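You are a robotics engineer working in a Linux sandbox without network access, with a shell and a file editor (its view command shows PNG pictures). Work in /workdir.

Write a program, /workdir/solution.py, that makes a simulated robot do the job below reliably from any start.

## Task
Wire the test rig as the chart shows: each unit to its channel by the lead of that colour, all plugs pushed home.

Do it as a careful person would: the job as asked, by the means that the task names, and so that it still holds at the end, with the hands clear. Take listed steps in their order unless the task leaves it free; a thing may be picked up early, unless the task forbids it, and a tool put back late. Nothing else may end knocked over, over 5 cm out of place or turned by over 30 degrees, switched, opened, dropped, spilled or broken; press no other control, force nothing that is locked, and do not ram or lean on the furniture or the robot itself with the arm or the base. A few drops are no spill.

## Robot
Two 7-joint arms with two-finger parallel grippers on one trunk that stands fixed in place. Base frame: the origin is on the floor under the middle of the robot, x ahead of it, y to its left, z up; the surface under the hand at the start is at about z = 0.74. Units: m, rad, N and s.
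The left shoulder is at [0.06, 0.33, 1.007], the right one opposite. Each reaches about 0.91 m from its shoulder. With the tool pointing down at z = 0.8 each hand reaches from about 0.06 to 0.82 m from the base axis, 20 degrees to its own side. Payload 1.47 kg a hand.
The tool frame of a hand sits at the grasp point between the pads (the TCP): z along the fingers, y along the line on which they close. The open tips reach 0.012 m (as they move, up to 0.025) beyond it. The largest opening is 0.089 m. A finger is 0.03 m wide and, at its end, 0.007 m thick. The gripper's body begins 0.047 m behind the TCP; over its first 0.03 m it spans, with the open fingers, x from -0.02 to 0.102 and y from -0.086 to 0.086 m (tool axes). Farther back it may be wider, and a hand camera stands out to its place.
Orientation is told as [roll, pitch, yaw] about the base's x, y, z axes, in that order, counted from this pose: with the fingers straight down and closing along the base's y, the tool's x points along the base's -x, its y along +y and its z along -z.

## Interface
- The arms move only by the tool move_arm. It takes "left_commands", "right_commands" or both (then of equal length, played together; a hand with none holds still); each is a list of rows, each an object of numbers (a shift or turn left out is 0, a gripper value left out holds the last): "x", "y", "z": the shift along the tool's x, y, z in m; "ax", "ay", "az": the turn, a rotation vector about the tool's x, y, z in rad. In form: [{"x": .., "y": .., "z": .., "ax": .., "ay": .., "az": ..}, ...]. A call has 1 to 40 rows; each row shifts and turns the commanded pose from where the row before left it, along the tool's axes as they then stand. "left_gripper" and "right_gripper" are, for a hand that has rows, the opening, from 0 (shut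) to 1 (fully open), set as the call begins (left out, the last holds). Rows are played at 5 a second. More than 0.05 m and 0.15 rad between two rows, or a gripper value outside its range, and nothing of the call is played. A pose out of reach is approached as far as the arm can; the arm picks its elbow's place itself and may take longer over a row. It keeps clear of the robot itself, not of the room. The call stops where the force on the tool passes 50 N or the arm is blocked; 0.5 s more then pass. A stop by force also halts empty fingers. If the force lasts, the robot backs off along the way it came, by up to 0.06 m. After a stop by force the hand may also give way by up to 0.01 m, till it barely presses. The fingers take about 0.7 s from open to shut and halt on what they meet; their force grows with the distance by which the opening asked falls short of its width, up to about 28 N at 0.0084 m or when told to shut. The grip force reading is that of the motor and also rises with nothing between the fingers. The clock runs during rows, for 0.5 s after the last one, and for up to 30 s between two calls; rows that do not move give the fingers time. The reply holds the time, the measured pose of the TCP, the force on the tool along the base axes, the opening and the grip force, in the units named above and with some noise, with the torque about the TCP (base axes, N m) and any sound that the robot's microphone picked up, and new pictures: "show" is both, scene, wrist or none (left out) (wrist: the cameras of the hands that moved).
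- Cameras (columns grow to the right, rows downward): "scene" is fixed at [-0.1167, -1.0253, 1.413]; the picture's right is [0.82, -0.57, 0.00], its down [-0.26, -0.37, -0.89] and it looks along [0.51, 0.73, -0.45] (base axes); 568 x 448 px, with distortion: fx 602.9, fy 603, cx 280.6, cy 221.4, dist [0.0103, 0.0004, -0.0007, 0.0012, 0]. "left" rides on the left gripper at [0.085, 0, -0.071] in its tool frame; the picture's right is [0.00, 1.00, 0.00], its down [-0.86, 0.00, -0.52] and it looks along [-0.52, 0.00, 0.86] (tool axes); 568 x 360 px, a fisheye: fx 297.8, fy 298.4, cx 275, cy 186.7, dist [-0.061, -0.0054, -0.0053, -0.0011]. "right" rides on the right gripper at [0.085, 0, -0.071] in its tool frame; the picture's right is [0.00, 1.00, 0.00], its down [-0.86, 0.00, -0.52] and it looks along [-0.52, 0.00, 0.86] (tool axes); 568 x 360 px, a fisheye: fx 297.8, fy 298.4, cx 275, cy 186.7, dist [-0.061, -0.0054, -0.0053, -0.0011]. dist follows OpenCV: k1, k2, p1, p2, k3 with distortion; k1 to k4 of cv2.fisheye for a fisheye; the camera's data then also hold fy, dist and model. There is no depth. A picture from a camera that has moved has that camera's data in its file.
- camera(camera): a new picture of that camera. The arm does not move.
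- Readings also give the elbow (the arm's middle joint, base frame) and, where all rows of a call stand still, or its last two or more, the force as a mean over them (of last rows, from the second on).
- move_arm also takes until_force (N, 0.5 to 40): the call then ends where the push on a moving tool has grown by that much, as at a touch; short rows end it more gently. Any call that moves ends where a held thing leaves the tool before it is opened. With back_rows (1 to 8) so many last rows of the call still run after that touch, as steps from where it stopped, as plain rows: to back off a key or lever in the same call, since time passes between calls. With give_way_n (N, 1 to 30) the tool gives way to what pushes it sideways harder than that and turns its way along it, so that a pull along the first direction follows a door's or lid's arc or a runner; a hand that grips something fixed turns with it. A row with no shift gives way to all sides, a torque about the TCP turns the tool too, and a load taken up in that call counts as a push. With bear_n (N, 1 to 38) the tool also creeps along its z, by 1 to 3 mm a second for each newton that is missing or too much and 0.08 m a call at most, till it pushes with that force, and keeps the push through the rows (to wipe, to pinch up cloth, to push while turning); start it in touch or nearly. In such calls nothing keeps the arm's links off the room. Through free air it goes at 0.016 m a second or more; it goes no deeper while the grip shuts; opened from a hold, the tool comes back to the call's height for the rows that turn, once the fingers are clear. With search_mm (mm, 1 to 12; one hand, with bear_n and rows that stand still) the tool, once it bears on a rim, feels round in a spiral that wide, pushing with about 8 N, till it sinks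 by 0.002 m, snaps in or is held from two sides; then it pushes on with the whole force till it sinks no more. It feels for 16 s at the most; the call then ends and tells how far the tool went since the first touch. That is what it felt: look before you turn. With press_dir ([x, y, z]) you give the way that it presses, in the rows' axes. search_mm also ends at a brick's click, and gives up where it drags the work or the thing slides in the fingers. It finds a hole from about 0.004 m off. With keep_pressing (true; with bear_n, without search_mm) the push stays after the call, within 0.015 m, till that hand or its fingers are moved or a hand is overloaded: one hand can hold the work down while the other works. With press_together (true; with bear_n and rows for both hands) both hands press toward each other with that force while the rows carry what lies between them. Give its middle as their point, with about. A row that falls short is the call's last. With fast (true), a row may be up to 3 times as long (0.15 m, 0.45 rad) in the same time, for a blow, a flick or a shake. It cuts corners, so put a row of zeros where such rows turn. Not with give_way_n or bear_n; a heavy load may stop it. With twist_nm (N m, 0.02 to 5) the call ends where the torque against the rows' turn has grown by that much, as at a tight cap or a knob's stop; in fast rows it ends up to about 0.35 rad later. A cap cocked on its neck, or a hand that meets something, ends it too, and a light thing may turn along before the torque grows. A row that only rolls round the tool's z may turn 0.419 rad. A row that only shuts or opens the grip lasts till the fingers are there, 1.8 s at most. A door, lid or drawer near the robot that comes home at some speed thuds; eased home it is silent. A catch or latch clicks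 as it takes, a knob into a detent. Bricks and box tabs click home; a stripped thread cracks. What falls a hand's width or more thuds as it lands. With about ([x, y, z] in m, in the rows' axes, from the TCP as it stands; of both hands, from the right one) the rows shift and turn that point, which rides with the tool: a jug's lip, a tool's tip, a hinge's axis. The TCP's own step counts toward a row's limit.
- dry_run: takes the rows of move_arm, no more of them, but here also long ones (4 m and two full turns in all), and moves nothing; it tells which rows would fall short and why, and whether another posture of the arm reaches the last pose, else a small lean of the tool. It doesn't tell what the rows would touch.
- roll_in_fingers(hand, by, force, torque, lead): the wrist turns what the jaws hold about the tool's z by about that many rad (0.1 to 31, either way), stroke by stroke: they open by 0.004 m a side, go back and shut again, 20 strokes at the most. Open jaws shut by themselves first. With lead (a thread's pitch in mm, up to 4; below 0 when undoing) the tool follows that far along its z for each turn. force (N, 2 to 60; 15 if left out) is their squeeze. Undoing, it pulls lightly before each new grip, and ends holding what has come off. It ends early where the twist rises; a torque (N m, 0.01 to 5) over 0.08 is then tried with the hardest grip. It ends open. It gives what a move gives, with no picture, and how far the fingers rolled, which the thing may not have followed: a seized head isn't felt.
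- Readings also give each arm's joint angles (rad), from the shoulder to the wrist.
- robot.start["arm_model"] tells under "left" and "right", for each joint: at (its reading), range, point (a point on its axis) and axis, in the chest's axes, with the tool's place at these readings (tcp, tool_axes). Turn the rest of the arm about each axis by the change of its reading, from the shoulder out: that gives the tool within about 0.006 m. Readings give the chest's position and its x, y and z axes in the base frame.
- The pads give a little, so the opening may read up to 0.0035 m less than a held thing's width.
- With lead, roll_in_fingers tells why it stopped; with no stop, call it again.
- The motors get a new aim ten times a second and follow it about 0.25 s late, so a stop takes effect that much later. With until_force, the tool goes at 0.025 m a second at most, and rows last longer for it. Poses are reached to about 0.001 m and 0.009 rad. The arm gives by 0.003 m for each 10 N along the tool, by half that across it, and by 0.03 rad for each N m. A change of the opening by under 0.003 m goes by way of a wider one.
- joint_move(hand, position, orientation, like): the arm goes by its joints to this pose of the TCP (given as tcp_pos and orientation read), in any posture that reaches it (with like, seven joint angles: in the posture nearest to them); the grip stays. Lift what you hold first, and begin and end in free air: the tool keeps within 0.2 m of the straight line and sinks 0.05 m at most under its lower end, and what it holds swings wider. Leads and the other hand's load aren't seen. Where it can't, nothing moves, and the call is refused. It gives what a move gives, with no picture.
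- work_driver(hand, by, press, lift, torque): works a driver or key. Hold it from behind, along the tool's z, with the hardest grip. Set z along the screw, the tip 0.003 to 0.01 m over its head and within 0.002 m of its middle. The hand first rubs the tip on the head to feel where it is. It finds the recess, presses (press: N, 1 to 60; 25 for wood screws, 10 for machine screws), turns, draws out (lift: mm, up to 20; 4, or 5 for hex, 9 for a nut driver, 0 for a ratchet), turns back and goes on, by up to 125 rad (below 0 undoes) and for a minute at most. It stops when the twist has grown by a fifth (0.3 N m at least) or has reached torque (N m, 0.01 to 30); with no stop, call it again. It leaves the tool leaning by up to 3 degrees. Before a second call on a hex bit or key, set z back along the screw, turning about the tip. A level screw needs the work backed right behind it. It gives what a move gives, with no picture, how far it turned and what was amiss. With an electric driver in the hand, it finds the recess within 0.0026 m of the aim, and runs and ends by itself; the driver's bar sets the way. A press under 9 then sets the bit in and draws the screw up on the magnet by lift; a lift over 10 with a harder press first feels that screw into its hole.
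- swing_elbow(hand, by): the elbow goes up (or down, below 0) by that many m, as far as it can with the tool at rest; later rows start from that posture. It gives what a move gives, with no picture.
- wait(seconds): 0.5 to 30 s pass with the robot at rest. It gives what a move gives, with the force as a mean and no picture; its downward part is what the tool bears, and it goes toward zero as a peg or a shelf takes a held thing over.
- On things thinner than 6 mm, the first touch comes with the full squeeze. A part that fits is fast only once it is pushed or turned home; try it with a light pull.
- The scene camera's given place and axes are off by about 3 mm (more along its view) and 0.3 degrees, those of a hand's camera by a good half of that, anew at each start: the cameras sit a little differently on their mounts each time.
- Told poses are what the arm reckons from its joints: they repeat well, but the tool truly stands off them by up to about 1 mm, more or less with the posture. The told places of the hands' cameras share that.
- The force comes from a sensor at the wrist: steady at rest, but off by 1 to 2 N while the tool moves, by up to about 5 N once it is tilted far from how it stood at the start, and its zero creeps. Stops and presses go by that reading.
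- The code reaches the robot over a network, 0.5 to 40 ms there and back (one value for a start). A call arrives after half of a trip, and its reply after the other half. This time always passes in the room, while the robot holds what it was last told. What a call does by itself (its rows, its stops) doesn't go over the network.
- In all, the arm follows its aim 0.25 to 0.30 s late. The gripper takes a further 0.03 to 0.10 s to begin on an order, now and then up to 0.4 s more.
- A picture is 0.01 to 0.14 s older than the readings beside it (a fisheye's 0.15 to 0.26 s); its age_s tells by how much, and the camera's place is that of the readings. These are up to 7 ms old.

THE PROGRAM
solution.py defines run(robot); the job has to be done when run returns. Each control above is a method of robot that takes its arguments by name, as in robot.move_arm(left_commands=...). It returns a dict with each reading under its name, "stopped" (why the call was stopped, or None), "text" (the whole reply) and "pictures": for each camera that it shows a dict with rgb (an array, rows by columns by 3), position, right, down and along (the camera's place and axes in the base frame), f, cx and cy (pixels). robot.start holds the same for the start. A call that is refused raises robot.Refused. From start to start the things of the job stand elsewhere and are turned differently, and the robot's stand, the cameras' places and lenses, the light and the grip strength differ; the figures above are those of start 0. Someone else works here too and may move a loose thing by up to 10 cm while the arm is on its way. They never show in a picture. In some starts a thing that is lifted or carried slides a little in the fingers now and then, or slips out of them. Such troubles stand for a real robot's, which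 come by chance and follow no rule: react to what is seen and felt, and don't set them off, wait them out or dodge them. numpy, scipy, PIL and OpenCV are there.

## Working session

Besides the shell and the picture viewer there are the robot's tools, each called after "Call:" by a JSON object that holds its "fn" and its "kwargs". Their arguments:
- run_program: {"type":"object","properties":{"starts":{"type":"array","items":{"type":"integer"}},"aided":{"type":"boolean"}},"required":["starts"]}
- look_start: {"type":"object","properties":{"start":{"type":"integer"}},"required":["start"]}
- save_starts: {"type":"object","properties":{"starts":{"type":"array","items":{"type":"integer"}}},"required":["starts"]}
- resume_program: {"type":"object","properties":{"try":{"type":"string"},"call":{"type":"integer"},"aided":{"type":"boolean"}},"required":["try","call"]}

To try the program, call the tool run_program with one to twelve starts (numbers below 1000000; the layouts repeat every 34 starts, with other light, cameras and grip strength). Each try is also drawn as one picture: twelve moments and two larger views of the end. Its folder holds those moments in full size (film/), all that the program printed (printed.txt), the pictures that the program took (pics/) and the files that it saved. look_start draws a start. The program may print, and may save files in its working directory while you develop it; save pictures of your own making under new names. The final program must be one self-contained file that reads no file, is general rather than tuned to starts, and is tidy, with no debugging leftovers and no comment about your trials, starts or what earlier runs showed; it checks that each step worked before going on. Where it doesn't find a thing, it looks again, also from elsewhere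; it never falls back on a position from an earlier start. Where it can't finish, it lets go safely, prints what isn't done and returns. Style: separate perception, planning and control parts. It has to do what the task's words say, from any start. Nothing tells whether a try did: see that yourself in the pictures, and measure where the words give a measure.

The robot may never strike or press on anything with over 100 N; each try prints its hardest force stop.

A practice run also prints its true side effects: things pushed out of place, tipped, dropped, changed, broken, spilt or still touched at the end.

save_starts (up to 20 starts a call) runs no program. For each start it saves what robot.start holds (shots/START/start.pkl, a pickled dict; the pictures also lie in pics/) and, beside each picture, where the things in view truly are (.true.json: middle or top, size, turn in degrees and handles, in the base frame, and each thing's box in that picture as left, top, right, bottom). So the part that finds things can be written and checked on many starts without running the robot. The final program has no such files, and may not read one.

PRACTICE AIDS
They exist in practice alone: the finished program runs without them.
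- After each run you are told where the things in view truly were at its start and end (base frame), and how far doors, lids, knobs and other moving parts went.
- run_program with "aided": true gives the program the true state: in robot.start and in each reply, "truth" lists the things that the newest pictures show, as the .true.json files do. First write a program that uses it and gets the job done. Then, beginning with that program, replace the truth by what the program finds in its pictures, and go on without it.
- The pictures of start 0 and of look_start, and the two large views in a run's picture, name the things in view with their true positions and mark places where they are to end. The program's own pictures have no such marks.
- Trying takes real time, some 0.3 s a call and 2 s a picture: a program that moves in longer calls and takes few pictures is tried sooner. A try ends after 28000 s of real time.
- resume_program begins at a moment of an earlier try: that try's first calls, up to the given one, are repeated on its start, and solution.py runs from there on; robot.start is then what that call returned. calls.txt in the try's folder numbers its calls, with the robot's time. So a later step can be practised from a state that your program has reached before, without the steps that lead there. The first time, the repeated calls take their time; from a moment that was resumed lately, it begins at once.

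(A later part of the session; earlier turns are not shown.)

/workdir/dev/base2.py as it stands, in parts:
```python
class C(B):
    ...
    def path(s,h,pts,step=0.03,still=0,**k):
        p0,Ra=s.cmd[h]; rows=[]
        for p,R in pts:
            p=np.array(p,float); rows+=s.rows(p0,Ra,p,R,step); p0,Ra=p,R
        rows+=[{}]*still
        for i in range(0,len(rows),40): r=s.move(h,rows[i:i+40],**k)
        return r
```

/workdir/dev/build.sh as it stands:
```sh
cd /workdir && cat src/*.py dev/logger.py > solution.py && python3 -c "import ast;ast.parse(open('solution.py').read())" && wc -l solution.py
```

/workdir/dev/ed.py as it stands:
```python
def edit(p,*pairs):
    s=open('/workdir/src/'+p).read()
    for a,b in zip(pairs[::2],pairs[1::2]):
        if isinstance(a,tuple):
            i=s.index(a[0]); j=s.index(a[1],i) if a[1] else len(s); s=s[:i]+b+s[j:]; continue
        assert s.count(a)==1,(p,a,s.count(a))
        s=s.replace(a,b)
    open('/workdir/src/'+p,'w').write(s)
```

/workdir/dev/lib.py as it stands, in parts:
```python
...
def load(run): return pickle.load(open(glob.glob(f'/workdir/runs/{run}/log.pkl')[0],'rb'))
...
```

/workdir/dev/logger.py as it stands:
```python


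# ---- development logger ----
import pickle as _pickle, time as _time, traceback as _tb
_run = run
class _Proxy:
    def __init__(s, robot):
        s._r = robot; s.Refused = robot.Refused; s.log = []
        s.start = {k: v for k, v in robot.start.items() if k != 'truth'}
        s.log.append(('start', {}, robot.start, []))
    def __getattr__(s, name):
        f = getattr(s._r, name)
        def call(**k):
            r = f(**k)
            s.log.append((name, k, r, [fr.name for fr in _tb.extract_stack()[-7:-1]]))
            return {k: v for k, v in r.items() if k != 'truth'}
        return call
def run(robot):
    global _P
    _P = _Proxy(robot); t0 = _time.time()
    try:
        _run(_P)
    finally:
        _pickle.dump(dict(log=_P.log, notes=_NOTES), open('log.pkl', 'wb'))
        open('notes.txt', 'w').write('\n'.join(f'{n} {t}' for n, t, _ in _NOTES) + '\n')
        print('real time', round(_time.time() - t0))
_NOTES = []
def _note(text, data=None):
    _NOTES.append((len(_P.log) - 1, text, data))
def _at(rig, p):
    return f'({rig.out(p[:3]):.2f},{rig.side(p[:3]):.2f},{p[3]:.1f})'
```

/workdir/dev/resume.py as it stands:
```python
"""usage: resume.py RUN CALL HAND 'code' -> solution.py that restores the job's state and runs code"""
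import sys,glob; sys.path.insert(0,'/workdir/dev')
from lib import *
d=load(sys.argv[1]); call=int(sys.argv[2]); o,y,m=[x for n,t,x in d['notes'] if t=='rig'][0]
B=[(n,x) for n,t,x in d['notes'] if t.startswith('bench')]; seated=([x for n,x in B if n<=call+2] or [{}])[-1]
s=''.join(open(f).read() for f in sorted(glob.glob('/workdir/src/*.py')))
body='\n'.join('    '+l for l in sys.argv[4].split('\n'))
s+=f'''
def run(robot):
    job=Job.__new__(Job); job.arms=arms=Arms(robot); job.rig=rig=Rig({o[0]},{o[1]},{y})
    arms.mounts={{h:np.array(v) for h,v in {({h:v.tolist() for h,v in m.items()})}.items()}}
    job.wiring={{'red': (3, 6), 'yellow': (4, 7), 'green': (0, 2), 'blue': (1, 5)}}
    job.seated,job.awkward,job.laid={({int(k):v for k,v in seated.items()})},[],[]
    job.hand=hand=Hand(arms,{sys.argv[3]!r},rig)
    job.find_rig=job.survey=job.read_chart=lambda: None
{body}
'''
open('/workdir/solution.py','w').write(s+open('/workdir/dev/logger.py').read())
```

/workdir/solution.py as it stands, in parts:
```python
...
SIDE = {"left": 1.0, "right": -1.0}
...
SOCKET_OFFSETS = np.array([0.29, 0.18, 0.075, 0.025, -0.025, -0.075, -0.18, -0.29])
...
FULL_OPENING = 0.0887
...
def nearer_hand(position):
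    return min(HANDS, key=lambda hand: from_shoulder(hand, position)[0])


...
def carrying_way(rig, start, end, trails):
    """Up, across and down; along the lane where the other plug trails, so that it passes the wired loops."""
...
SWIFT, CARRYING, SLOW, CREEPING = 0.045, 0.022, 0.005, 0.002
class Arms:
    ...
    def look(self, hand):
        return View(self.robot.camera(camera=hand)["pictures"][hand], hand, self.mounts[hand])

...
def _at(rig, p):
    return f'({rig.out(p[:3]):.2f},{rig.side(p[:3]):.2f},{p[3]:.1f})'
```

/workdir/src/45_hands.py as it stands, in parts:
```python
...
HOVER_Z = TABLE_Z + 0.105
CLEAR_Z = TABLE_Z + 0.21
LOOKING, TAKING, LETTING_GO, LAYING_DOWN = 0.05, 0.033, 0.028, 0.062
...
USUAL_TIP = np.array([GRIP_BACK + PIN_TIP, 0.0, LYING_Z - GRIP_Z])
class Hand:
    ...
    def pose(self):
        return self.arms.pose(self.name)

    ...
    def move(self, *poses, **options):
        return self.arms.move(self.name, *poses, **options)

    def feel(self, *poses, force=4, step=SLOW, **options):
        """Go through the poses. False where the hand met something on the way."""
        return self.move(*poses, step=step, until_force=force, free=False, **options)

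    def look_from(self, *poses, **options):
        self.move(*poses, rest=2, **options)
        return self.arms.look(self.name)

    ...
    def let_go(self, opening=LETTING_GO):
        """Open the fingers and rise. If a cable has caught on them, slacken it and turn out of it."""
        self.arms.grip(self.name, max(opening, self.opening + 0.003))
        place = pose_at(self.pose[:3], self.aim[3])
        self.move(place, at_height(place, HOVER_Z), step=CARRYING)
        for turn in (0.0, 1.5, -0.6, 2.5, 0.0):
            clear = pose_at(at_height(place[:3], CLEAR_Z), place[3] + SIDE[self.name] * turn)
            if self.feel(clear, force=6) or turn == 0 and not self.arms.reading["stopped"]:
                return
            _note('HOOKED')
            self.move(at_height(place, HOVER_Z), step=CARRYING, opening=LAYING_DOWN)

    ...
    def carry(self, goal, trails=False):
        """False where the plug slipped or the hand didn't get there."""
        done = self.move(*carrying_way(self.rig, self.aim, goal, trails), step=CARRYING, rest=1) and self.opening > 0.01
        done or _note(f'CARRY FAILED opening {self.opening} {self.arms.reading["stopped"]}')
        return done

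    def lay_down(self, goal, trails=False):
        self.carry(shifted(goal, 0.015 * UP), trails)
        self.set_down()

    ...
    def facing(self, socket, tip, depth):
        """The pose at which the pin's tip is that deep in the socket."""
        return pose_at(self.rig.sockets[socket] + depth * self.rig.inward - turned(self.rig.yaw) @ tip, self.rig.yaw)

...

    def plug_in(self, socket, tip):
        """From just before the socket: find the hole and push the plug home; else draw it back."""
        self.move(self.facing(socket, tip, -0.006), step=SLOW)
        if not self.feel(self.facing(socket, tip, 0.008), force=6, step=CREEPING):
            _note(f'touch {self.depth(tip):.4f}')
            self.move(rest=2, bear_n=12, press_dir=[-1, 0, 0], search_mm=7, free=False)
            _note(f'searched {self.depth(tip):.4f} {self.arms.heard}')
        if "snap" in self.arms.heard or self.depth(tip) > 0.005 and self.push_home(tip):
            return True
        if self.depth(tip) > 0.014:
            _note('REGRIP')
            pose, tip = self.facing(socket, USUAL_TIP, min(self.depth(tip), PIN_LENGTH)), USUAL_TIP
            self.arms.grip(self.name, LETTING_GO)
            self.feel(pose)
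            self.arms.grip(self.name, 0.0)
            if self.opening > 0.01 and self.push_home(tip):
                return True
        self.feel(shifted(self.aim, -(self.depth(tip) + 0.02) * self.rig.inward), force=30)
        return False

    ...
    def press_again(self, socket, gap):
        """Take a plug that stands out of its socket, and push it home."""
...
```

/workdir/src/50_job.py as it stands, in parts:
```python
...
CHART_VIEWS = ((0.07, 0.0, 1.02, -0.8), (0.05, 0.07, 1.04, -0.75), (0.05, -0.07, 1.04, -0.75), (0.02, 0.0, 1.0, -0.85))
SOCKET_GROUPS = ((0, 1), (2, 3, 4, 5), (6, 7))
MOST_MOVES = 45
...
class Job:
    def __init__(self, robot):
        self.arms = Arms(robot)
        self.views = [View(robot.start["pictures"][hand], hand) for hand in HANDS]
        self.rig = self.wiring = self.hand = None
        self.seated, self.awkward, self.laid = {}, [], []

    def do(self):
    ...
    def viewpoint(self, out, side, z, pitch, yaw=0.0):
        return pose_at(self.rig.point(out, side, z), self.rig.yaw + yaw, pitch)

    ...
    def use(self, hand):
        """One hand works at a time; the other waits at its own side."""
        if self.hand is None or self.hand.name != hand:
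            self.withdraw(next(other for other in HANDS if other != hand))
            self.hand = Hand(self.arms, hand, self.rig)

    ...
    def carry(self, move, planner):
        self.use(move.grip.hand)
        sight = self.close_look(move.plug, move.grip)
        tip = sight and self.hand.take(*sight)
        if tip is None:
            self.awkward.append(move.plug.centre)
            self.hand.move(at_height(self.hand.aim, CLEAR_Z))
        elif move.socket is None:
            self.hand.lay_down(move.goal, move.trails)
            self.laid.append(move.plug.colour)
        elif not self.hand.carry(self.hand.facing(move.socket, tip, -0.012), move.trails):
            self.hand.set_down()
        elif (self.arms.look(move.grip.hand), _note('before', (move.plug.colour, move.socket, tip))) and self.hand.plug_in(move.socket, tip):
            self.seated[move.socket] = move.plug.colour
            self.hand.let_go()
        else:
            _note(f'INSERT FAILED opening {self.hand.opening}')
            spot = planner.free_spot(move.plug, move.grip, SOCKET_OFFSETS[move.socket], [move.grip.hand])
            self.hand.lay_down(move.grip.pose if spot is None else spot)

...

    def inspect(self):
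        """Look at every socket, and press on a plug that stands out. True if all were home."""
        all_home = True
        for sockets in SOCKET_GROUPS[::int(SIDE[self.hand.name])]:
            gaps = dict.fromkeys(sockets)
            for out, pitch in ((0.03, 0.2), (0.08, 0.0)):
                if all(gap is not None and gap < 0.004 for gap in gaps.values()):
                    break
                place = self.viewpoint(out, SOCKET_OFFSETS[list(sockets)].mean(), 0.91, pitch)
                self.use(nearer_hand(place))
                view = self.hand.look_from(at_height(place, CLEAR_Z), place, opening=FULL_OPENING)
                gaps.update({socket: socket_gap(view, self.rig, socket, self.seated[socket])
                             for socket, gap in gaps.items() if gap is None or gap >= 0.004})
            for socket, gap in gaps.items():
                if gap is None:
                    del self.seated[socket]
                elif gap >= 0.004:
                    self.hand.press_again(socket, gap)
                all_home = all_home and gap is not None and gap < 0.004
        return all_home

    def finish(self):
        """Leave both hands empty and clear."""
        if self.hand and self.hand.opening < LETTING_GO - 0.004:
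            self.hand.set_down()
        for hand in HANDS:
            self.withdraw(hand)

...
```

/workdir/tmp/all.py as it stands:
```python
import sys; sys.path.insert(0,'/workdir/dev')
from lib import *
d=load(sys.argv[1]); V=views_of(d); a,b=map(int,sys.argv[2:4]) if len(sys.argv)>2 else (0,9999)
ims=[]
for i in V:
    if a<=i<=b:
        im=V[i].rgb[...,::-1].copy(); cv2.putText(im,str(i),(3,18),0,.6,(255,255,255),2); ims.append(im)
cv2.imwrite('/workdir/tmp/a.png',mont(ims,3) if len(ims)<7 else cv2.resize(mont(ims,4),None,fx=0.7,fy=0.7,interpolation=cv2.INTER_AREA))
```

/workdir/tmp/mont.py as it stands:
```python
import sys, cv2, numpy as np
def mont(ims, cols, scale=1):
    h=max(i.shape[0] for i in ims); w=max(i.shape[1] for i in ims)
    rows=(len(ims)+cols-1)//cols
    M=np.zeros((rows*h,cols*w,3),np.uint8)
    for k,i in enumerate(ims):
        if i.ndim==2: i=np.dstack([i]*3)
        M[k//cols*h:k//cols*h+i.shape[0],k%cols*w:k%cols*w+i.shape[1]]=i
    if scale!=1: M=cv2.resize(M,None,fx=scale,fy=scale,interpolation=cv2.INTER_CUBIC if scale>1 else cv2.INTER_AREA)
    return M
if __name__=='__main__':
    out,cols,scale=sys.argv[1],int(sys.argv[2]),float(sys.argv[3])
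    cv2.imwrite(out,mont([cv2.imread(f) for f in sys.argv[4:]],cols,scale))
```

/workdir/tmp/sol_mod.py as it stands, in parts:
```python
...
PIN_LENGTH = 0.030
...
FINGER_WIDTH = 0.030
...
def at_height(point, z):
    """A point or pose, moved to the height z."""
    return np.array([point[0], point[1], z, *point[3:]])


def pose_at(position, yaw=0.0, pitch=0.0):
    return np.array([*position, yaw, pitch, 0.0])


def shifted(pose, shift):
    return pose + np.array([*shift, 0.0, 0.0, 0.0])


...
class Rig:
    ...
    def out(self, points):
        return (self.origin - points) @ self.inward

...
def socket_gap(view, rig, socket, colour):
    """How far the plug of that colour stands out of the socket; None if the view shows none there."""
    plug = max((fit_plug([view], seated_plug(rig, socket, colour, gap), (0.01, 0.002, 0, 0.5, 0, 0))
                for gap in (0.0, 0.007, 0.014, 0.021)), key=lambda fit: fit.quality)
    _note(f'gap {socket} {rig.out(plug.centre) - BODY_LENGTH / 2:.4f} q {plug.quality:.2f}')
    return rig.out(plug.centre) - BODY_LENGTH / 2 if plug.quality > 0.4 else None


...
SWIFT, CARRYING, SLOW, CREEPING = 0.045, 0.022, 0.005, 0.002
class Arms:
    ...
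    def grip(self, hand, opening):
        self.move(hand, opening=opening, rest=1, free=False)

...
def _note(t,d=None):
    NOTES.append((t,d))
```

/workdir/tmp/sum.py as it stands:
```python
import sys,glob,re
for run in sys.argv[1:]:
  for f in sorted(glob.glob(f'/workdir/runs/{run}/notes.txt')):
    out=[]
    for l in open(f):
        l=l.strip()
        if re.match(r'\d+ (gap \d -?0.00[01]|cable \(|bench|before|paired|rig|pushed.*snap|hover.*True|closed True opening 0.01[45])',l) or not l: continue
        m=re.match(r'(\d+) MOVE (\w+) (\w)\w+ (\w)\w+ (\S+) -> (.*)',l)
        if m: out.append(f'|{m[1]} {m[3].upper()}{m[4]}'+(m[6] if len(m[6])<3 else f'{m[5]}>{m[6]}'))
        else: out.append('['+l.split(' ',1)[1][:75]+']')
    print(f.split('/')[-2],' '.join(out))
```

```bash
cd /workdir && python3 tmp/all.py '017_*' && python3 - <<'E'
import sys; sys.path.insert(0,'/workdir/dev')
from lib import *
d=load('017_*')
for i,(n,k,r,_) in enumerate(d['log']):
    if n=='camera':
        T=r['truth']; T=T['things'] if isinstance(T,dict) else T
        print(i,[{k:t[k] for k in t if k not in ('box','size','name')} for t in T if t['name']=='green plug' and t['centre'][2]>0.77])
E
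```

```text
1 [{'centre': [0.493, 0.25, 0.779], 'yaw': -90.0, 'tilt': 93, 'foot_top_z': [0.77, 0.788]}]
3 [{'centre': [0.493, 0.25, 0.779], 'yaw': -90.0, 'tilt': 92, 'foot_top_z': [0.771, 0.788]}]
13 [{'centre': [0.476, 0.251, 0.781], 'yaw': -90.0, 'tilt': 89, 'foot_top_z': [0.773, 0.789]}]
```

View /workdir/tmp/a.png

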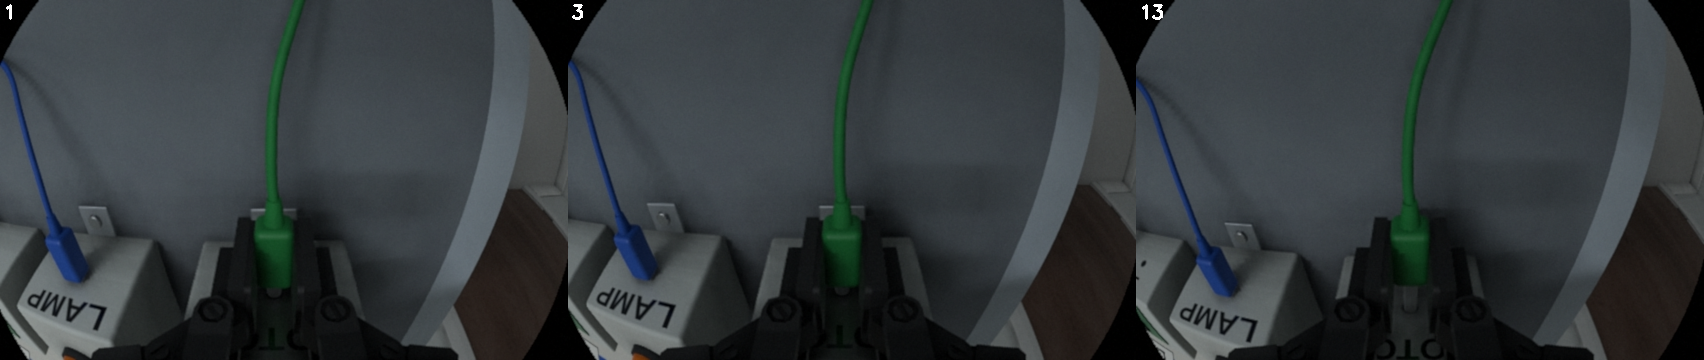

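```bash
cd /workdir && python3 dev/resume.py 016_start1039 210 left 'def p(t): print(t, hand.pose.round(4), arms.force("left"), hand.opening, arms.heard, bool(arms.reading["stopped"]))
hand.move(shifted(hand.aim,-0.012*rig.inward),free=False,step=CREEPING,rest=2); p("relaxed")
arms.grip("left",LETTING_GO); hand.move(shifted(hand.aim,-0.004*rig.inward),free=False,rest=2); arms.aim["left"]=hand.pose
tip=USUAL_TIP+[0.023,0,0]
hand.feel(hand.facing(0,tip,0.017)); p("back")
v=arms.look("left"); print(socket_gap(v,rig,0,"green"))
arms.grip("left",0.0); p("shut")
arms.look("left")
hand.feel(hand.facing(0,tip,PIN_LENGTH+0.018),force=22,step=CREEPING); p("pushed")
arms.look("left")
hand.let_go(); p("up")'
```

```text
(no output)
```

Call:
{"fn": "resume_program", "kwargs": {"try": "016_start1039", "call": 210, "aided": true}}

```text
start 1039: the program ran to its end; ended at 358 s after 12 calls; force stops 0; side effects: none; picture: runs/018_start1039/film.png
truly, at the start (base frame, m): red lead middle [0.241, 0.214, 0.743]; red plug middle [0.368, 0.212, 0.747], turned -109.0 degrees; red plug middle [0.342, 0.136, 0.747], turned -109.0 degrees; blue lead middle [0.303, 0.069, 0.743]; blue plug middle [0.43, 0.083, 0.747], turned -102.0 degrees; blue plug middle [0.413, 0.005, 0.747], turned -102.0 degrees; yellow lead middle [0.276, -0.184, 0.743]; yellow plug middle [0.364, -0.093, 0.747], turned -62.0 degrees; yellow plug middle [0.401, -0.163, 0.747], turned -62.0 degrees; green lead middle [0.243, -0.306, 0.743]; green plug middle [0.339, -0.223, 0.747], turned -64.0 degrees; green plug middle [0.369, -0.296, 0.747], turned -68.0 degrees; wiring chart middle [0.757, -0.027, 0.873], turned -89.0 degrees
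truly, at the end (base frame, m): red lead middle [0.391, -0.117, 0.758]; red plug middle [0.502, -0.015, 0.78], turned -90.0 degrees; red plug middle [0.502, -0.22, 0.78], turned -90.0 degrees; blue lead middle [0.4, 0.014, 0.758]; blue plug middle [0.502, 0.14, 0.78], turned -90.0 degrees; blue plug middle [0.502, -0.115, 0.78], turned -90.0 degrees; yellow lead middle [0.403, -0.197, 0.757]; yellow plug middle [0.502, -0.065, 0.78], turned -90.0 degrees; yellow plug middle [0.502, -0.33, 0.78], turned -90.0 degrees; green lead middle [0.32, 0.207, 0.751]; green plug middle [0.493, 0.25, 0.78], turned -90.0 degrees; green plug middle [0.275, 0.034, 0.747], turned -179.0 degrees; pony middle [0.297, -0.624, 0.787], turned -90.0 degrees; pony middle [0.347, -0.624, 0.787], turned -90.0 degrees; pony middle [0.297, -0.69, 0.787], turned -90.0 degrees; pony middle [0.347, -0.69, 0.787], turned -90.0 degrees
relaxed [ 0.4854  0.2503  0.7958 -0.002   0.009   0.    ] [ 1.8 -1.5 -4.8] 0.0152  False
back [ 0.4493  0.2517  0.8001 -0.002  -0.002   0.005 ] [0.1 0.  0.1] 0.0279  False
0.009085353190907404
shut [ 0.4494  0.2512  0.8003 -0.003  -0.002   0.003 ] [ 0.  -1.7  0.6] 0.0072  False
pushed [0.4534 0.2507 0.798  0.002  0.026  0.005 ] [-1.3 -0.2  2.3] 0.008  True
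up [ 0.4538  0.2506  0.9495 -0.      0.     -0.002 ] [-0.1  0.4  0.1] 0.0283  False
real time 30
```

```bash
cd /workdir && python3 tmp/all.py '018_*'; cat runs/018_*/notes.txt
```

```text
5 gap 0 0.0091 q 0.97
```

View /workdir/tmp/a.png

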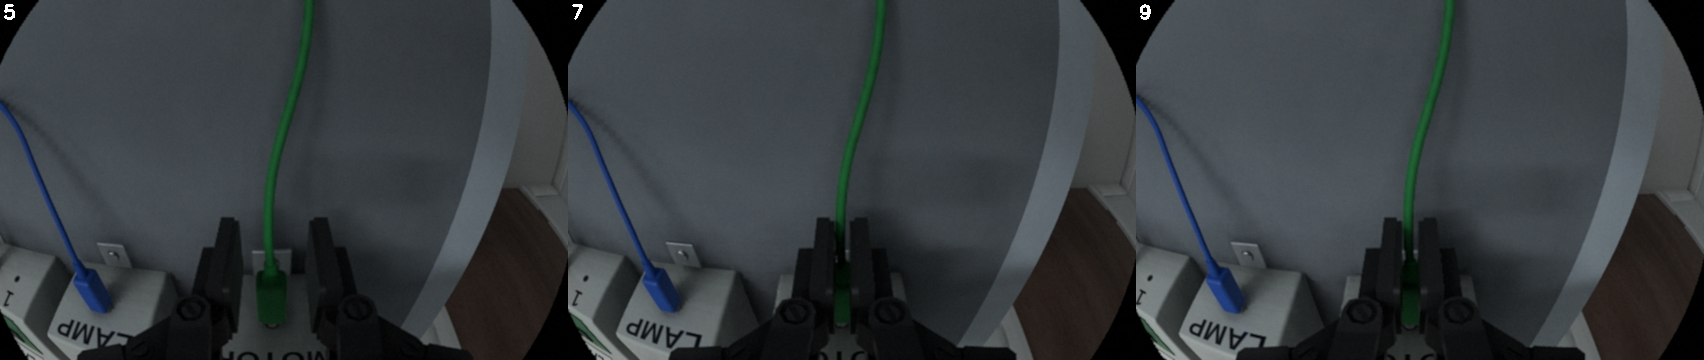

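```bash
cd /workdir && python3 dev/resume.py 016_start1039 210 left 'def p(t): print(t, hand.pose.round(4), arms.force("left"), hand.opening, arms.heard, bool(arms.reading["stopped"]))
hand.move(shifted(hand.aim,-0.012*rig.inward),free=False,step=CREEPING,rest=2); p("relaxed")
arms.grip("left",LETTING_GO); hand.move(shifted(hand.aim,-0.004*rig.inward),free=False,rest=2); arms.aim["left"]=hand.pose
tip=USUAL_TIP
hand.feel(hand.facing(0,tip,0.021)); p("back")
v=arms.look("left"); print(socket_gap(v,rig,0,"green"))
arms.grip("left",0.0); p("shut")
hand.feel(hand.facing(0,tip,0.007),force=25,step=CREEPING); p("out")
for k in range(16):
    hand.move(hand.facing(0,tip,0.009+0.002*k),free=False,rest=2); p(round(hand.depth(tip),4))
    if arms.heard or abs(arms.force("left")[0])>22: break
hand.let_go(); p("up")'
```

```text
(no output)
```

Call:
{"fn": "resume_program", "kwargs": {"try": "016_start1039", "call": 210, "aided": true}}

```text
start 1039: the program ran to its end; ended at 375 s after 26 calls; force stops 0; side effects: none; picture: runs/019_start1039/film.png
truly, at the start (base frame, m): red lead middle [0.241, 0.214, 0.743]; red plug middle [0.368, 0.212, 0.747], turned -109.0 degrees; red plug middle [0.342, 0.136, 0.747], turned -109.0 degrees; blue lead middle [0.303, 0.069, 0.743]; blue plug middle [0.43, 0.083, 0.747], turned -102.0 degrees; blue plug middle [0.413, 0.005, 0.747], turned -102.0 degrees; yellow lead middle [0.276, -0.184, 0.743]; yellow plug middle [0.364, -0.093, 0.747], turned -62.0 degrees; yellow plug middle [0.401, -0.163, 0.747], turned -62.0 degrees; green lead middle [0.243, -0.306, 0.743]; green plug middle [0.339, -0.223, 0.747], turned -64.0 degrees; green plug middle [0.369, -0.296, 0.747], turned -68.0 degrees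; wiring chart middle [0.757, -0.027, 0.873], turned -89.0 degrees
truly, at the end (base frame, m): red lead middle [0.391, -0.117, 0.758]; red plug middle [0.502, -0.015, 0.78], turned -90.0 degrees; red plug middle [0.502, -0.22, 0.78], turned -90.0 degrees; blue lead middle [0.4, 0.014, 0.758]; blue plug middle [0.502, 0.14, 0.78], turned -90.0 degrees; blue plug middle [0.502, -0.115, 0.78], turned -90.0 degrees; yellow lead middle [0.403, -0.197, 0.757]; yellow plug middle [0.502, -0.065, 0.78], turned -90.0 degrees; yellow plug middle [0.502, -0.33, 0.78], turned -90.0 degrees; green lead middle [0.321, 0.207, 0.751]; green plug middle [0.495, 0.25, 0.78], turned -90.0 degrees; green plug middle [0.275, 0.034, 0.747], turned -179.0 degrees; pony middle [0.297, -0.624, 0.787], turned -90.0 degrees; pony middle [0.347, -0.624, 0.787], turned -90.0 degrees; pony middle [0.297, -0.69, 0.787], turned -90.0 degrees; pony middle [0.347, -0.69, 0.787], turned -90.0 degrees
relaxed [ 0.4854  0.2503  0.7958 -0.002   0.009   0.    ] [ 1.8 -1.5 -4.8] 0.0152  False
back [ 0.4763  0.2507  0.8    -0.002   0.      0.005 ] [0.1 0.  0. ] 0.0279  False
0.010278484159481344
shut [0.4765 0.2502 0.8    0.005  0.001  0.003 ] [ 0.2 -1.5  0. ] 0.0152  False
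out [ 0.4633  0.2508  0.8003 -0.      0.      0.002 ] [ 1.  -2.3  0.4] 0.0152  False
0.0083 [ 0.464   0.2508  0.8003 -0.      0.001   0.002 ] [-1.2 -2.3  0.6] 0.0152  False
0.0097 [ 0.4654  0.2507  0.8002 -0.002   0.001   0.002 ] [-2.1 -2.4  1.1] 0.0152  False
0.011 [ 0.4667  0.2503  0.8003 -0.      0.001   0.002 ] [-3.6 -1.8  2.3] 0.0152  False
0.0132 [ 0.4689  0.2506  0.8004 -0.002   0.001   0.002 ] [-3.1 -2.7  2. ] 0.0152  False
0.0152 [ 0.4709  0.2507  0.8002 -0.002   0.001   0.002 ] [-3.3 -2.9  1.8] 0.0152  False
0.0171 [ 0.4728  0.2504  0.8004 -0.002   0.001   0.002 ] [-3.9 -3.   1.9] 0.0152  False
0.0179 [ 0.4736  0.2503  0.8005 -0.002   0.003   0.002 ] [-6.1 -2.9  3.2] 0.0152  False
0.0191 [ 0.4748  0.2505  0.8004 -0.002   0.005   0.003 ] [-9.1 -2.3  4.6] 0.0152  False
0.0194 [ 0.4751  0.2504  0.7998 -0.      0.009   0.003 ] [-11.3  -1.6   5.4] 0.0152  False
0.0201 [ 0.4758  0.2504  0.7993 -0.002   0.015   0.003 ] [-14.6  -1.7   6.9] 0.0152  False
0.0203 [ 0.476   0.2504  0.7992 -0.      0.019   0.003 ] [-16.3  -1.3   6.7] 0.0152  False
0.0211 [ 0.4768  0.2503  0.7987 -0.002   0.025   0.005 ] [-19.1  -1.8   7.8] 0.0152  False
0.0217 [ 0.4774  0.2503  0.7979 -0.002   0.029   0.005 ] [-20.8  -1.6   7.5] 0.0152  False
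0.0235 [ 0.4792  0.2502  0.7976 -0.002   0.032   0.006 ] [-20.6  -2.1   6.1] 0.0152  False
0.026 [ 0.4817  0.2504  0.7973 -0.002   0.033   0.006 ] [-20.1  -2.2   5.4] 0.0152  False
0.0275 [ 0.4832  0.2502  0.7975 -0.002   0.033   0.006 ] [-20.2  -1.5   6.2] 0.0152  False
up [ 0.4825  0.2505  0.9507  0.001  -0.004   0.002 ] [-0.2  0.3  0. ] 0.0279  False
real time 64
```

```bash
cd /workdir && python3 - <<'E'
import sys; sys.path.insert(0,'/workdir/dev')
from ed import edit
edit('45_hands.py',("    def plug_in(",None),'''    def plug_in(self, socket, colour, tip):
        """From just before the socket: find the hole and push the plug home; else draw it back."""
        self.move(self.facing(socket, tip, -0.006), step=SLOW, rest=2)
        idle = self.arms.force(self.name)
        if not self.feel(self.facing(socket, tip, 0.016), force=6, step=CREEPING) and self.depth(tip) < 0.007:
            _note(f'touch {self.depth(tip):.4f}')
            self.move(rest=2, bear_n=9, press_dir=[-1, 0, 0], search_mm=7, free=False)
            _note(f'searched {self.depth(tip):.4f} {self.arms.heard}')
        if self.depth(tip) > 0.005 and self.push_home(tip, idle):
            return True
        if self.depth(tip) > 0.014 and self.push_again(socket, colour):
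            return True
        self.feel(self.facing(socket, tip, -0.02), force=30)
        return False

    def push_home(self, tip, idle):
        """Push till the plug has snapped in and goes no deeper. idle is the force's reading in free air.

        The arm bends under the push, which would bind the pin: so each step yields to the
        side force and sets the hand square again.
        """
        snapped, square = "snap" in self.arms.heard, np.array([self.rig.yaw, 0.0, 0.0])
        for _ in range(20):
            force = self.arms.force(self.name) - idle
            push, depth = -force @ self.rig.inward, self.depth(tip)
            step = shifted(self.aim, 0.003 * self.rig.inward + 0.0003 * (force + push * self.rig.inward))
            step[3:] += np.clip(0.6 * (square - self.pose[3:]), -0.015, 0.015)
            self.move(step, rest=1, free=False)
            snapped = snapped or "snap" in self.arms.heard
            _note(f'step {self.depth(tip):.4f} {(self.arms.force(self.name) - idle).round(1)} {self.arms.heard}')
            stuck = self.depth(tip) - depth < 0.001 and push > (8 if snapped else 26)
            if stuck or self.rig.out(self.pose[:3]) < FINGER_WIDTH / 2 + 0.003:
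                break
        _note(f'pushed depth {self.depth(tip):.4f} {"snap" if snapped else ""} force {self.arms.force(self.name)}')
        self.move(pose_at(self.pose[:3], self.rig.yaw), step=SLOW, free=False)
        return snapped

    def push_again(self, socket, colour):
        """Open the fingers at a plug that stands out of its socket, see how far, take it anew and push it home."""
        self.arms.grip(self.name, LETTING_GO)
        behind = self.facing(socket, USUAL_TIP, 0.0)
        self.feel(behind)
        gap = socket_gap(self.look_from(), self.rig, socket, colour)
        _note(f'REGRIP {gap}')
        self.feel(self.facing(socket, USUAL_TIP, PIN_LENGTH - (0.015 if gap is None else gap)), rest=2)
        idle = self.arms.force(self.name)
        self.arms.grip(self.name, 0.0)
        return self.opening > 0.01 and self.push_home(USUAL_TIP, idle)

    def reseat(self, socket, colour):
        above = at_height(self.facing(socket, USUAL_TIP, 0.02), HOVER_Z)
        self.move(at_height(above, CLEAR_Z), above, opening=LETTING_GO)
        if self.feel(self.facing(socket, USUAL_TIP, 0.02)):
            self.push_again(socket, colour)
        self.let_go()


''')
edit('50_job.py',"self.hand.plug_in(move.socket, tip)","self.hand.plug_in(move.socket, move.plug.colour, tip)",
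"self.hand.press_again(socket, gap)","self.hand.reseat(socket, self.seated[socket])")
E
python3 dev/resume.py 016_start1039 210 left 'def p(t): print(t, hand.pose.round(4), arms.force("left"), hand.opening, arms.heard, bool(arms.reading["stopped"]))
hand.move(shifted(hand.aim,-0.012*rig.inward),free=False,step=CREEPING,rest=2); p("relaxed")
arms.grip("left",LETTING_GO); hand.move(shifted(hand.aim,-0.004*rig.inward),free=False,rest=2); arms.aim["left"]=hand.pose
print(hand.push_again(0,"green")); p("done")
hand.let_go(); p("up")'
```

```text
(no output)
```

Call:
{"fn": "resume_program", "kwargs": {"try": "016_start1039", "call": 210, "aided": true}}

```text
start 1039: the program ran to its end; ended at 365 s after 19 calls; force stops 0; side effects: none; picture: runs/020_start1039/film.png
truly, at the start (base frame, m): red lead middle [0.241, 0.214, 0.743]; red plug middle [0.368, 0.212, 0.747], turned -109.0 degrees; red plug middle [0.342, 0.136, 0.747], turned -109.0 degrees; blue lead middle [0.303, 0.069, 0.743]; blue plug middle [0.43, 0.083, 0.747], turned -102.0 degrees; blue plug middle [0.413, 0.005, 0.747], turned -102.0 degrees; yellow lead middle [0.276, -0.184, 0.743]; yellow plug middle [0.364, -0.093, 0.747], turned -62.0 degrees; yellow plug middle [0.401, -0.163, 0.747], turned -62.0 degrees; green lead middle [0.243, -0.306, 0.743]; green plug middle [0.339, -0.223, 0.747], turned -64.0 degrees; green plug middle [0.369, -0.296, 0.747], turned -68.0 degrees; wiring chart middle [0.757, -0.027, 0.873], turned -89.0 degrees
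truly, at the end (base frame, m): red lead middle [0.391, -0.117, 0.758]; red plug middle [0.502, -0.015, 0.78], turned -90.0 degrees; red plug middle [0.502, -0.22, 0.78], turned -90.0 degrees; blue lead middle [0.4, 0.014, 0.758]; blue plug middle [0.502, 0.14, 0.78], turned -90.0 degrees; blue plug middle [0.502, -0.115, 0.78], turned -90.0 degrees; yellow lead middle [0.403, -0.197, 0.757]; yellow plug middle [0.502, -0.065, 0.78], turned -90.0 degrees; yellow plug middle [0.502, -0.33, 0.78], turned -90.0 degrees; green lead middle [0.327, 0.207, 0.751]; green plug middle [0.502, 0.25, 0.78], turned -90.0 degrees; green plug middle [0.275, 0.034, 0.747], turned 179.0 degrees; pony middle [0.297, -0.624, 0.787], turned -90.0 degrees; pony middle [0.347, -0.624, 0.787], turned -90.0 degrees; pony middle [0.297, -0.69, 0.787], turned -90.0 degrees; pony middle [0.347, -0.69, 0.787], turned -90.0 degrees
relaxed [ 0.4854  0.2503  0.7958 -0.002   0.009   0.    ] [ 1.8 -1.5 -4.8] 0.0152  False
True
done [0.485  0.2499 0.8001 0.002  0.     0.    ] [ 0.9 -1.1  0. ] 0.0148  False
up [ 0.4849  0.252   0.9512  0.002  -0.002   0.    ] [-0.8  0.1  0.3] 0.0279  False
real time 39
```

```bash
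cd /workdir && cat $(ls -d runs/* | tail -1)/notes.txt
```

```text
7 gap 0 0.0097 q 1.00
7 REGRIP 0.009731066951211604
10 step 0.0203 [-7.  -0.9  3.8] 
11 step 0.0216 [-9.  -1.2  3.7] 
12 step 0.0243 [-8.9 -0.3  1.4] 
13 step 0.0266 [-8.9 -0.1  2. ] 
14 step 0.0291 [-9.3 -0.1  0.3] snap
15 step 0.0295 [-16.2   0.2   3.3] 
15 pushed depth 0.0295 snap force [-16.4   0.1   3.3]
```

```bash
cd /workdir && grep -h "gap 2" runs/016_start1029/notes.txt; cat runs/01[46]_*/notes.txt | grep ' gap ' | awk '{print $4}' | sort -n | sed -n '1,2p;$p' | tr '\n' ' '; cat runs/01[46]_*/notes.txt | grep ' gap ' | awk '{print $4}' | sort -n | tail -5 | tr '\n' ' '; python3 - <<'E'
import sys; sys.path.insert(0,'/workdir/dev')
from ed import edit
edit('45_hands.py',
"        self.feel(self.facing(socket, tip, -0.02), force=30)\n","        self.feel(shifted(self.aim, -0.045 * self.rig.inward), force=30)\n",
("        for turn in (0.0, 1.5","            _note('HOOKED')"),'''        for turn in (0.3, 1.5, 0.3, 2.5):
            clear = pose_at(at_height(place[:3], CLEAR_Z), place[3] + SIDE[self.name] * turn)
            if self.feel(clear, force=6) or not self.arms.reading["stopped"]:
                return
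''',
("        done = self.move(*carrying_way","    def lay_down"),'''        arrived = self.move(*carrying_way(self.rig, self.aim, goal, trails), step=CARRYING, rest=1)
        _note('carried' if arrived and self.opening > 0.01 else f'CARRY FAILED opening {self.opening} {self.arms.reading["stopped"]}')
        return arrived and self.opening > 0.01

''')
edit('50_job.py',
"(self.arms.look(move.grip.hand), _note('before', (move.plug.colour, move.socket, tip))) and ","",
"        self.seated, self.awkward, self.laid = {}, [], []\n","        self.seated, self.pressed, self.awkward, self.laid = {}, set(), [], []\n",
("    def inspect(","    def finish"),'''    def inspect(self):
        """Look at every socket, and press on a plug that stands out. True if all were home."""
        all_home = True
        for sockets in SOCKET_GROUPS[::int(SIDE[self.hand.name])]:
            for socket, gap in self.faults_at(sockets).items():
                all_home = False
                if gap is None:
                    del self.seated[socket]
                else:
                    self.hand.reseat(socket, self.seated[socket])
                    self.pressed.add(socket)
        return all_home

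    def faults_at(self, sockets):
        """{socket: gap} for those where neither of two views shows the plug home."""
        faults = dict.fromkeys(sockets)
        for out, pitch in INSPECTION:
            if faults:
                place = self.viewpoint(out, SOCKET_OFFSETS[list(faults)].mean(), 0.91, pitch)
                self.use(nearer_hand(place))
                view = self.hand.look_from(at_height(place, CLEAR_Z), place, opening=FULL_OPENING)
                gaps = {socket: socket_gap(view, self.rig, socket, self.seated[socket]) for socket in faults}
                faults = {socket: gap for socket, gap in gaps.items()
                          if gap is None or gap > (0.003 if socket in self.pressed else 0.0015)}
        return faults

''',
"SOCKET_GROUPS =","INSPECTION = ((0.03, 0.2), (0.08, 0.0))\nSOCKET_GROUPS =")
s=open('dev/resume.py').read().replace("    job.hand=hand","    job.pressed=set(); job.hand=hand"); open('dev/resume.py','w').write(s)
s=open('tmp/sum.py').read().replace("(gap \\d -?0.00[01]|","(step|carried|gap \\d -?0.00(0|1[0-4])|"); open('tmp/sum.py','w').write(s)
E
cat > dev/final.sh <<'E'
cd /workdir && cat src/*.py | grep -v '^ *_note(' > solution.py && python3 -c "import ast;ast.parse(open('solution.py').read())" && wc -l solution.py && ! grep -n '_note\|[^a-z]_at(' solution.py
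E
sh dev/final.sh; awk 'length>120{n++}END{print n" long lines"}' solution.py; cat src/20_rig.py src/21_chart.py
```

```text
281 gap 2 0.0013 q 1.00
-0.0015 -0.0015 0.0019 0.0012 0.0013 0.0014 0.0014 0.0019 1403 solution.py
6 long lines
# ======================================================================
# Perception: the rig
# ======================================================================

def find_holes(view):
    """Pixels of small dark dots on a pale upright face, as a socket would look."""
    smooth = cv2.GaussianBlur(view.grey, (0, 0), 0.8)
    dips = cv2.GaussianBlur(view.grey, (0, 0), 1.5)
    around = cv2.morphologyEx(smooth, cv2.MORPH_CLOSE, np.ones((21, 21), np.uint8))
    rows, columns = np.nonzero((dips == cv2.erode(dips, np.ones((7, 7), np.uint8))) & (smooth < 0.75 * around))
    pixels = np.stack([columns, rows], -1).astype(float)
    pixels = pixels[view.shows(pixels, 10)]
    angles = np.linspace(0, 2 * np.pi, 16, endpoint=False)
    circle = np.stack([0 * angles, np.cos(angles), np.sin(angles)], -1)
    holes = []
    for pixel, place in zip(pixels, view.on_level(pixels, SOCKET_Z)):
        if np.linalg.norm(place - view.position) > 0.7:
            continue
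        ring = view.project(place + 0.0075 * circle)
        rim, core = sample(smooth, ring), sample(smooth, pixel[None])[0]
        level = np.median(rim)
        if level < 30 or core > 0.72 * level or rim.min() - core < 0.55 * (level - core):
            continue
        low = np.maximum(np.floor(ring.min(0)), 0).astype(int)
        high = np.ceil(ring.max(0)).astype(int) + 1
        patch = smooth[low[1]:high[1], low[0]:high[0]]
        inside = cv2.fillConvexPoly(np.zeros(patch.shape, np.uint8), np.round(ring - low).astype(np.int32), 1)
        weight = np.clip((level - patch) / (level - core) - 0.35, 0, 0.45) * inside
        if weight.any():
            middle = low + np.array(ndimage.center_of_mass(weight))[::-1]
            if all(np.linalg.norm(middle - other) > 4 for other in holes):
                holes.append(middle)
    return np.array(holes).reshape(-1, 2)


def locate_rig(views):
    """The pose of the socket row that explains the most holes, or None."""
    places = np.concatenate([view.on_level(find_holes(view), SOCKET_Z) for view in views])
    if len(places) < 6:
        return None
    tree = cKDTree(places)
    best, best_score = None, 0.0
    for left, right in itertools.permutations(places, 2):
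        span = left - right
        length, yaw = np.linalg.norm(span), np.arctan2(-span[0], span[1])
        if length < 0.14 or abs(yaw) > 0.7:
            continue
        for i, j in itertools.combinations(range(len(SOCKET_OFFSETS)), 2):
            if abs(SOCKET_OFFSETS[i] - SOCKET_OFFSETS[j] - length) > 0.008:
                continue
            middle = (left + right) / 2 - span / length * (SOCKET_OFFSETS[i] + SOCKET_OFFSETS[j]) / 2
            rig = Rig(middle[0], middle[1], yaw)
            misses = tree.query(rig.sockets, k=2)[0]
            score = (np.clip(1 - (misses / 0.012) ** 2, 0, None) @ [1.0, 0.3]).sum()
            if score > best_score and (misses[:, 0] < 0.01).sum() >= 6:
                best, best_score = rig, score
    return best


def sockets_seen(view, rig, within=0.01):
    """{socket: pixel} for the open sockets that the view shows."""
    holes = find_holes(view)
    if not len(holes):
        return {}
    misses, nearest = cKDTree(view.on_level(holes, SOCKET_Z)).query(rig.sockets)
    return {socket: holes[nearest[socket]] for socket in np.flatnonzero(misses < within)}


def calibrate(views, rig):
    """Fit the rig's pose and the cameras' mounts to the sockets as seen from several sides."""
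    sightings = [(view, sockets_seen(view, rig, 0.014)) for view in views]
    sightings = [(view, list(seen), np.array(list(seen.values()))) for view, seen in sightings if seen]
    spread = np.array([0.002, 0.002, 0.003, 0.003, 0.003, 0.003])

    def unpacked(values):
        fitted = Rig(*(np.array([*rig.origin[:2], rig.yaw]) + 0.003 * values[:3]))
        return fitted, {hand: spread * values[3 + 6 * k:9 + 6 * k] for k, hand in enumerate(HANDS)}

    def residuals(values):
        fitted, mounts = unpacked(values)
        errors = [View(view.picture, view.hand, mounts[view.hand]).project(fitted.sockets[sockets]) - pixels
                  for view, sockets, pixels in sightings]
        return np.concatenate([np.concatenate(errors).ravel() / 0.5, 0.7 * values[3:]])

    return unpacked(least_squares(residuals, np.zeros(15), loss="soft_l1", f_scale=2.0).x)


# ======================================================================
# Perception: the chart
# ======================================================================

def upright_grid(rig, out, sides, heights, cell):
    """Points on a plane along the rig's faces, in rows and columns as a reader sees them."""
    z, side = np.mgrid[max(heights):min(heights):-cell, max(sides):min(sides):-cell]
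    return rig.point(out, side, z)


def bars_in(mask):
    """The left and right ends of the long, thin, level patches of a mask."""
    labels, count = ndimage.label(mask)
    bars = []
    for label in range(1, count + 1):
        rows, columns = np.nonzero(labels == label)
        if np.ptp(columns) < 70:
            continue
        line = np.polyfit(columns, rows, 1)
        if abs(line[0]) < 0.4 and np.std(rows - np.polyval(line, columns)) < 0.035 * np.ptp(columns):
            ends = np.array([columns.min(), columns.max()])
            bars.append(np.stack([ends, np.polyval(line, ends)], -1))
    return bars


def lettering(patch, width):
    """The print in the middle of a grey patch, cut to its bounds and scaled for comparing; or None."""
    paper = cv2.morphologyEx(cv2.GaussianBlur(patch, (0, 0), 1.5), cv2.MORPH_CLOSE, np.ones((35, 35), np.uint8))
    ink = np.clip(1 - cv2.GaussianBlur(patch, (0, 0), 1.0) / (paper + 1), 0, 1)
    rows, columns = patch.shape
    depth = np.percentile(ink[rows // 4:-rows // 4, columns // 4:-columns // 4], 95)
    labels, _ = ndimage.label(ink > max(0.55 * depth, 0.1))
    strokes = [box for box in ndimage.find_objects(labels)
               if 0 < box[0].start < 0.45 * rows and 0.55 * rows < box[0].stop < rows
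               and 0 < box[1].start and box[1].stop < columns]
    if not strokes:
        return None
    bounds = tuple(slice(min(box[k].start for box in strokes), max(box[k].stop for box in strokes)) for k in (0, 1))
    print_ = cv2.GaussianBlur(cv2.resize(ink[bounds], (width, 16), interpolation=cv2.INTER_AREA), (0, 0), 1.0)
    return unit((print_ - print_.mean()).ravel())


NAME_WIDTH, NUMBER_WIDTH = 80, 12


def chart_rows(view, rig):
    """{colour: (number's lettering, name's lettering)} from the chart's four rows, or None."""
    grid = upright_grid(rig, -0.24, (-0.5, 0.5), (TABLE_Z - 0.06, TABLE_Z + 0.36), 0.001)
    found = [bars_in(view.resampled(view.colours.mask[colour].astype(np.uint8), grid)) for colour in COLOURS]
    choices = [np.array(choice) for choice in itertools.product(*found)]
    if not choices:
        return None
    bars = min(choices, key=lambda ends: ends[..., 0].std(axis=0).sum())
    ranks = bars[..., 1].mean(axis=1).argsort().argsort()
    sheet = np.array([(end, rank) for rank in ranks for end in (0, 1)], np.float32)
    homography = cv2.findHomography(sheet, bars.reshape(-1, 2).astype(np.float32))[0]
    if homography is None:
        return None
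    flat = view.resampled(view.grey, grid)

    def cell(left, right, rank, width):
        down, across = np.mgrid[rank - 0.45:rank + 0.27:0.012, left:right:0.0036]
        places = cv2.perspectiveTransform(np.dstack([across, down]), homography)
        return lettering(sample(flat, places), width)

    return {colour: (cell(-0.245, -0.025, rank, NUMBER_WIDTH), cell(1.015, 1.76, rank, NAME_WIDTH))
            for colour, rank in zip(COLOURS, ranks)}


def socket_labels(views, rig, socket):
    """The lettering over a socket, from each view that has it near and from the front."""
    half, width = (0.039, NAME_WIDTH) if socket in UNIT_SOCKETS else (0.014, NUMBER_WIDTH)
    grid = upright_grid(rig, 0.0, SOCKET_OFFSETS[socket] + np.array([-half, half]),
                        (SOCKET_Z + 0.012, SOCKET_Z + 0.038), 0.0004)
    return [lettering(view.resampled(view.grey, grid), width) for view in views
            if view.shows(view.project(grid)).all() and unit(rig.sockets[socket] - view.position) @ rig.inward > 0.5]


def paired(wanted, labels):
    """{colour: socket} by the likeness of the letterings, or None if that is in doubt."""
    scores = np.array([[max([0.0] + [text @ label for label in seen if text is not None and label is not None])
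                        for seen in labels.values()] for text in wanted.values()])
    totals = {order: scores[range(len(order)), order] for order in itertools.permutations(range(len(labels)))}
    second, best = sorted(totals, key=lambda order: totals[order].sum())[-2:]
    _note(f'paired {totals[best].round(2)} margin {totals[best].sum() - totals[second].sum():.2f}')
    if np.sort(totals[best])[1] < 0.6 or totals[best].sum() - totals[second].sum() < 0.2:
        return None
    return {colour: list(labels)[k] for colour, k in zip(wanted, best)}


def read_chart(view, label_views, rig):
    """{colour: (left socket, right socket)} as the chart asks, or None if it can't be read."""
    rows = chart_rows(view, rig)
    if rows is None:
        return None
    ends = [paired({colour: row[k] for colour, row in rows.items()},
                   {socket: socket_labels(label_views, rig, socket) for socket in sockets})
            for k, sockets in enumerate((CHANNEL_SOCKETS, UNIT_SOCKETS))]
    return {colour: tuple(sorted(end[colour] for end in ends)) for colour in rows} if all(ends) else None
```

```bash
cd /workdir && sed -i 's/else 0.0015)}/else 0.002)}/' src/50_job.py && sh dev/build.sh
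```

```text
1456 solution.py
```

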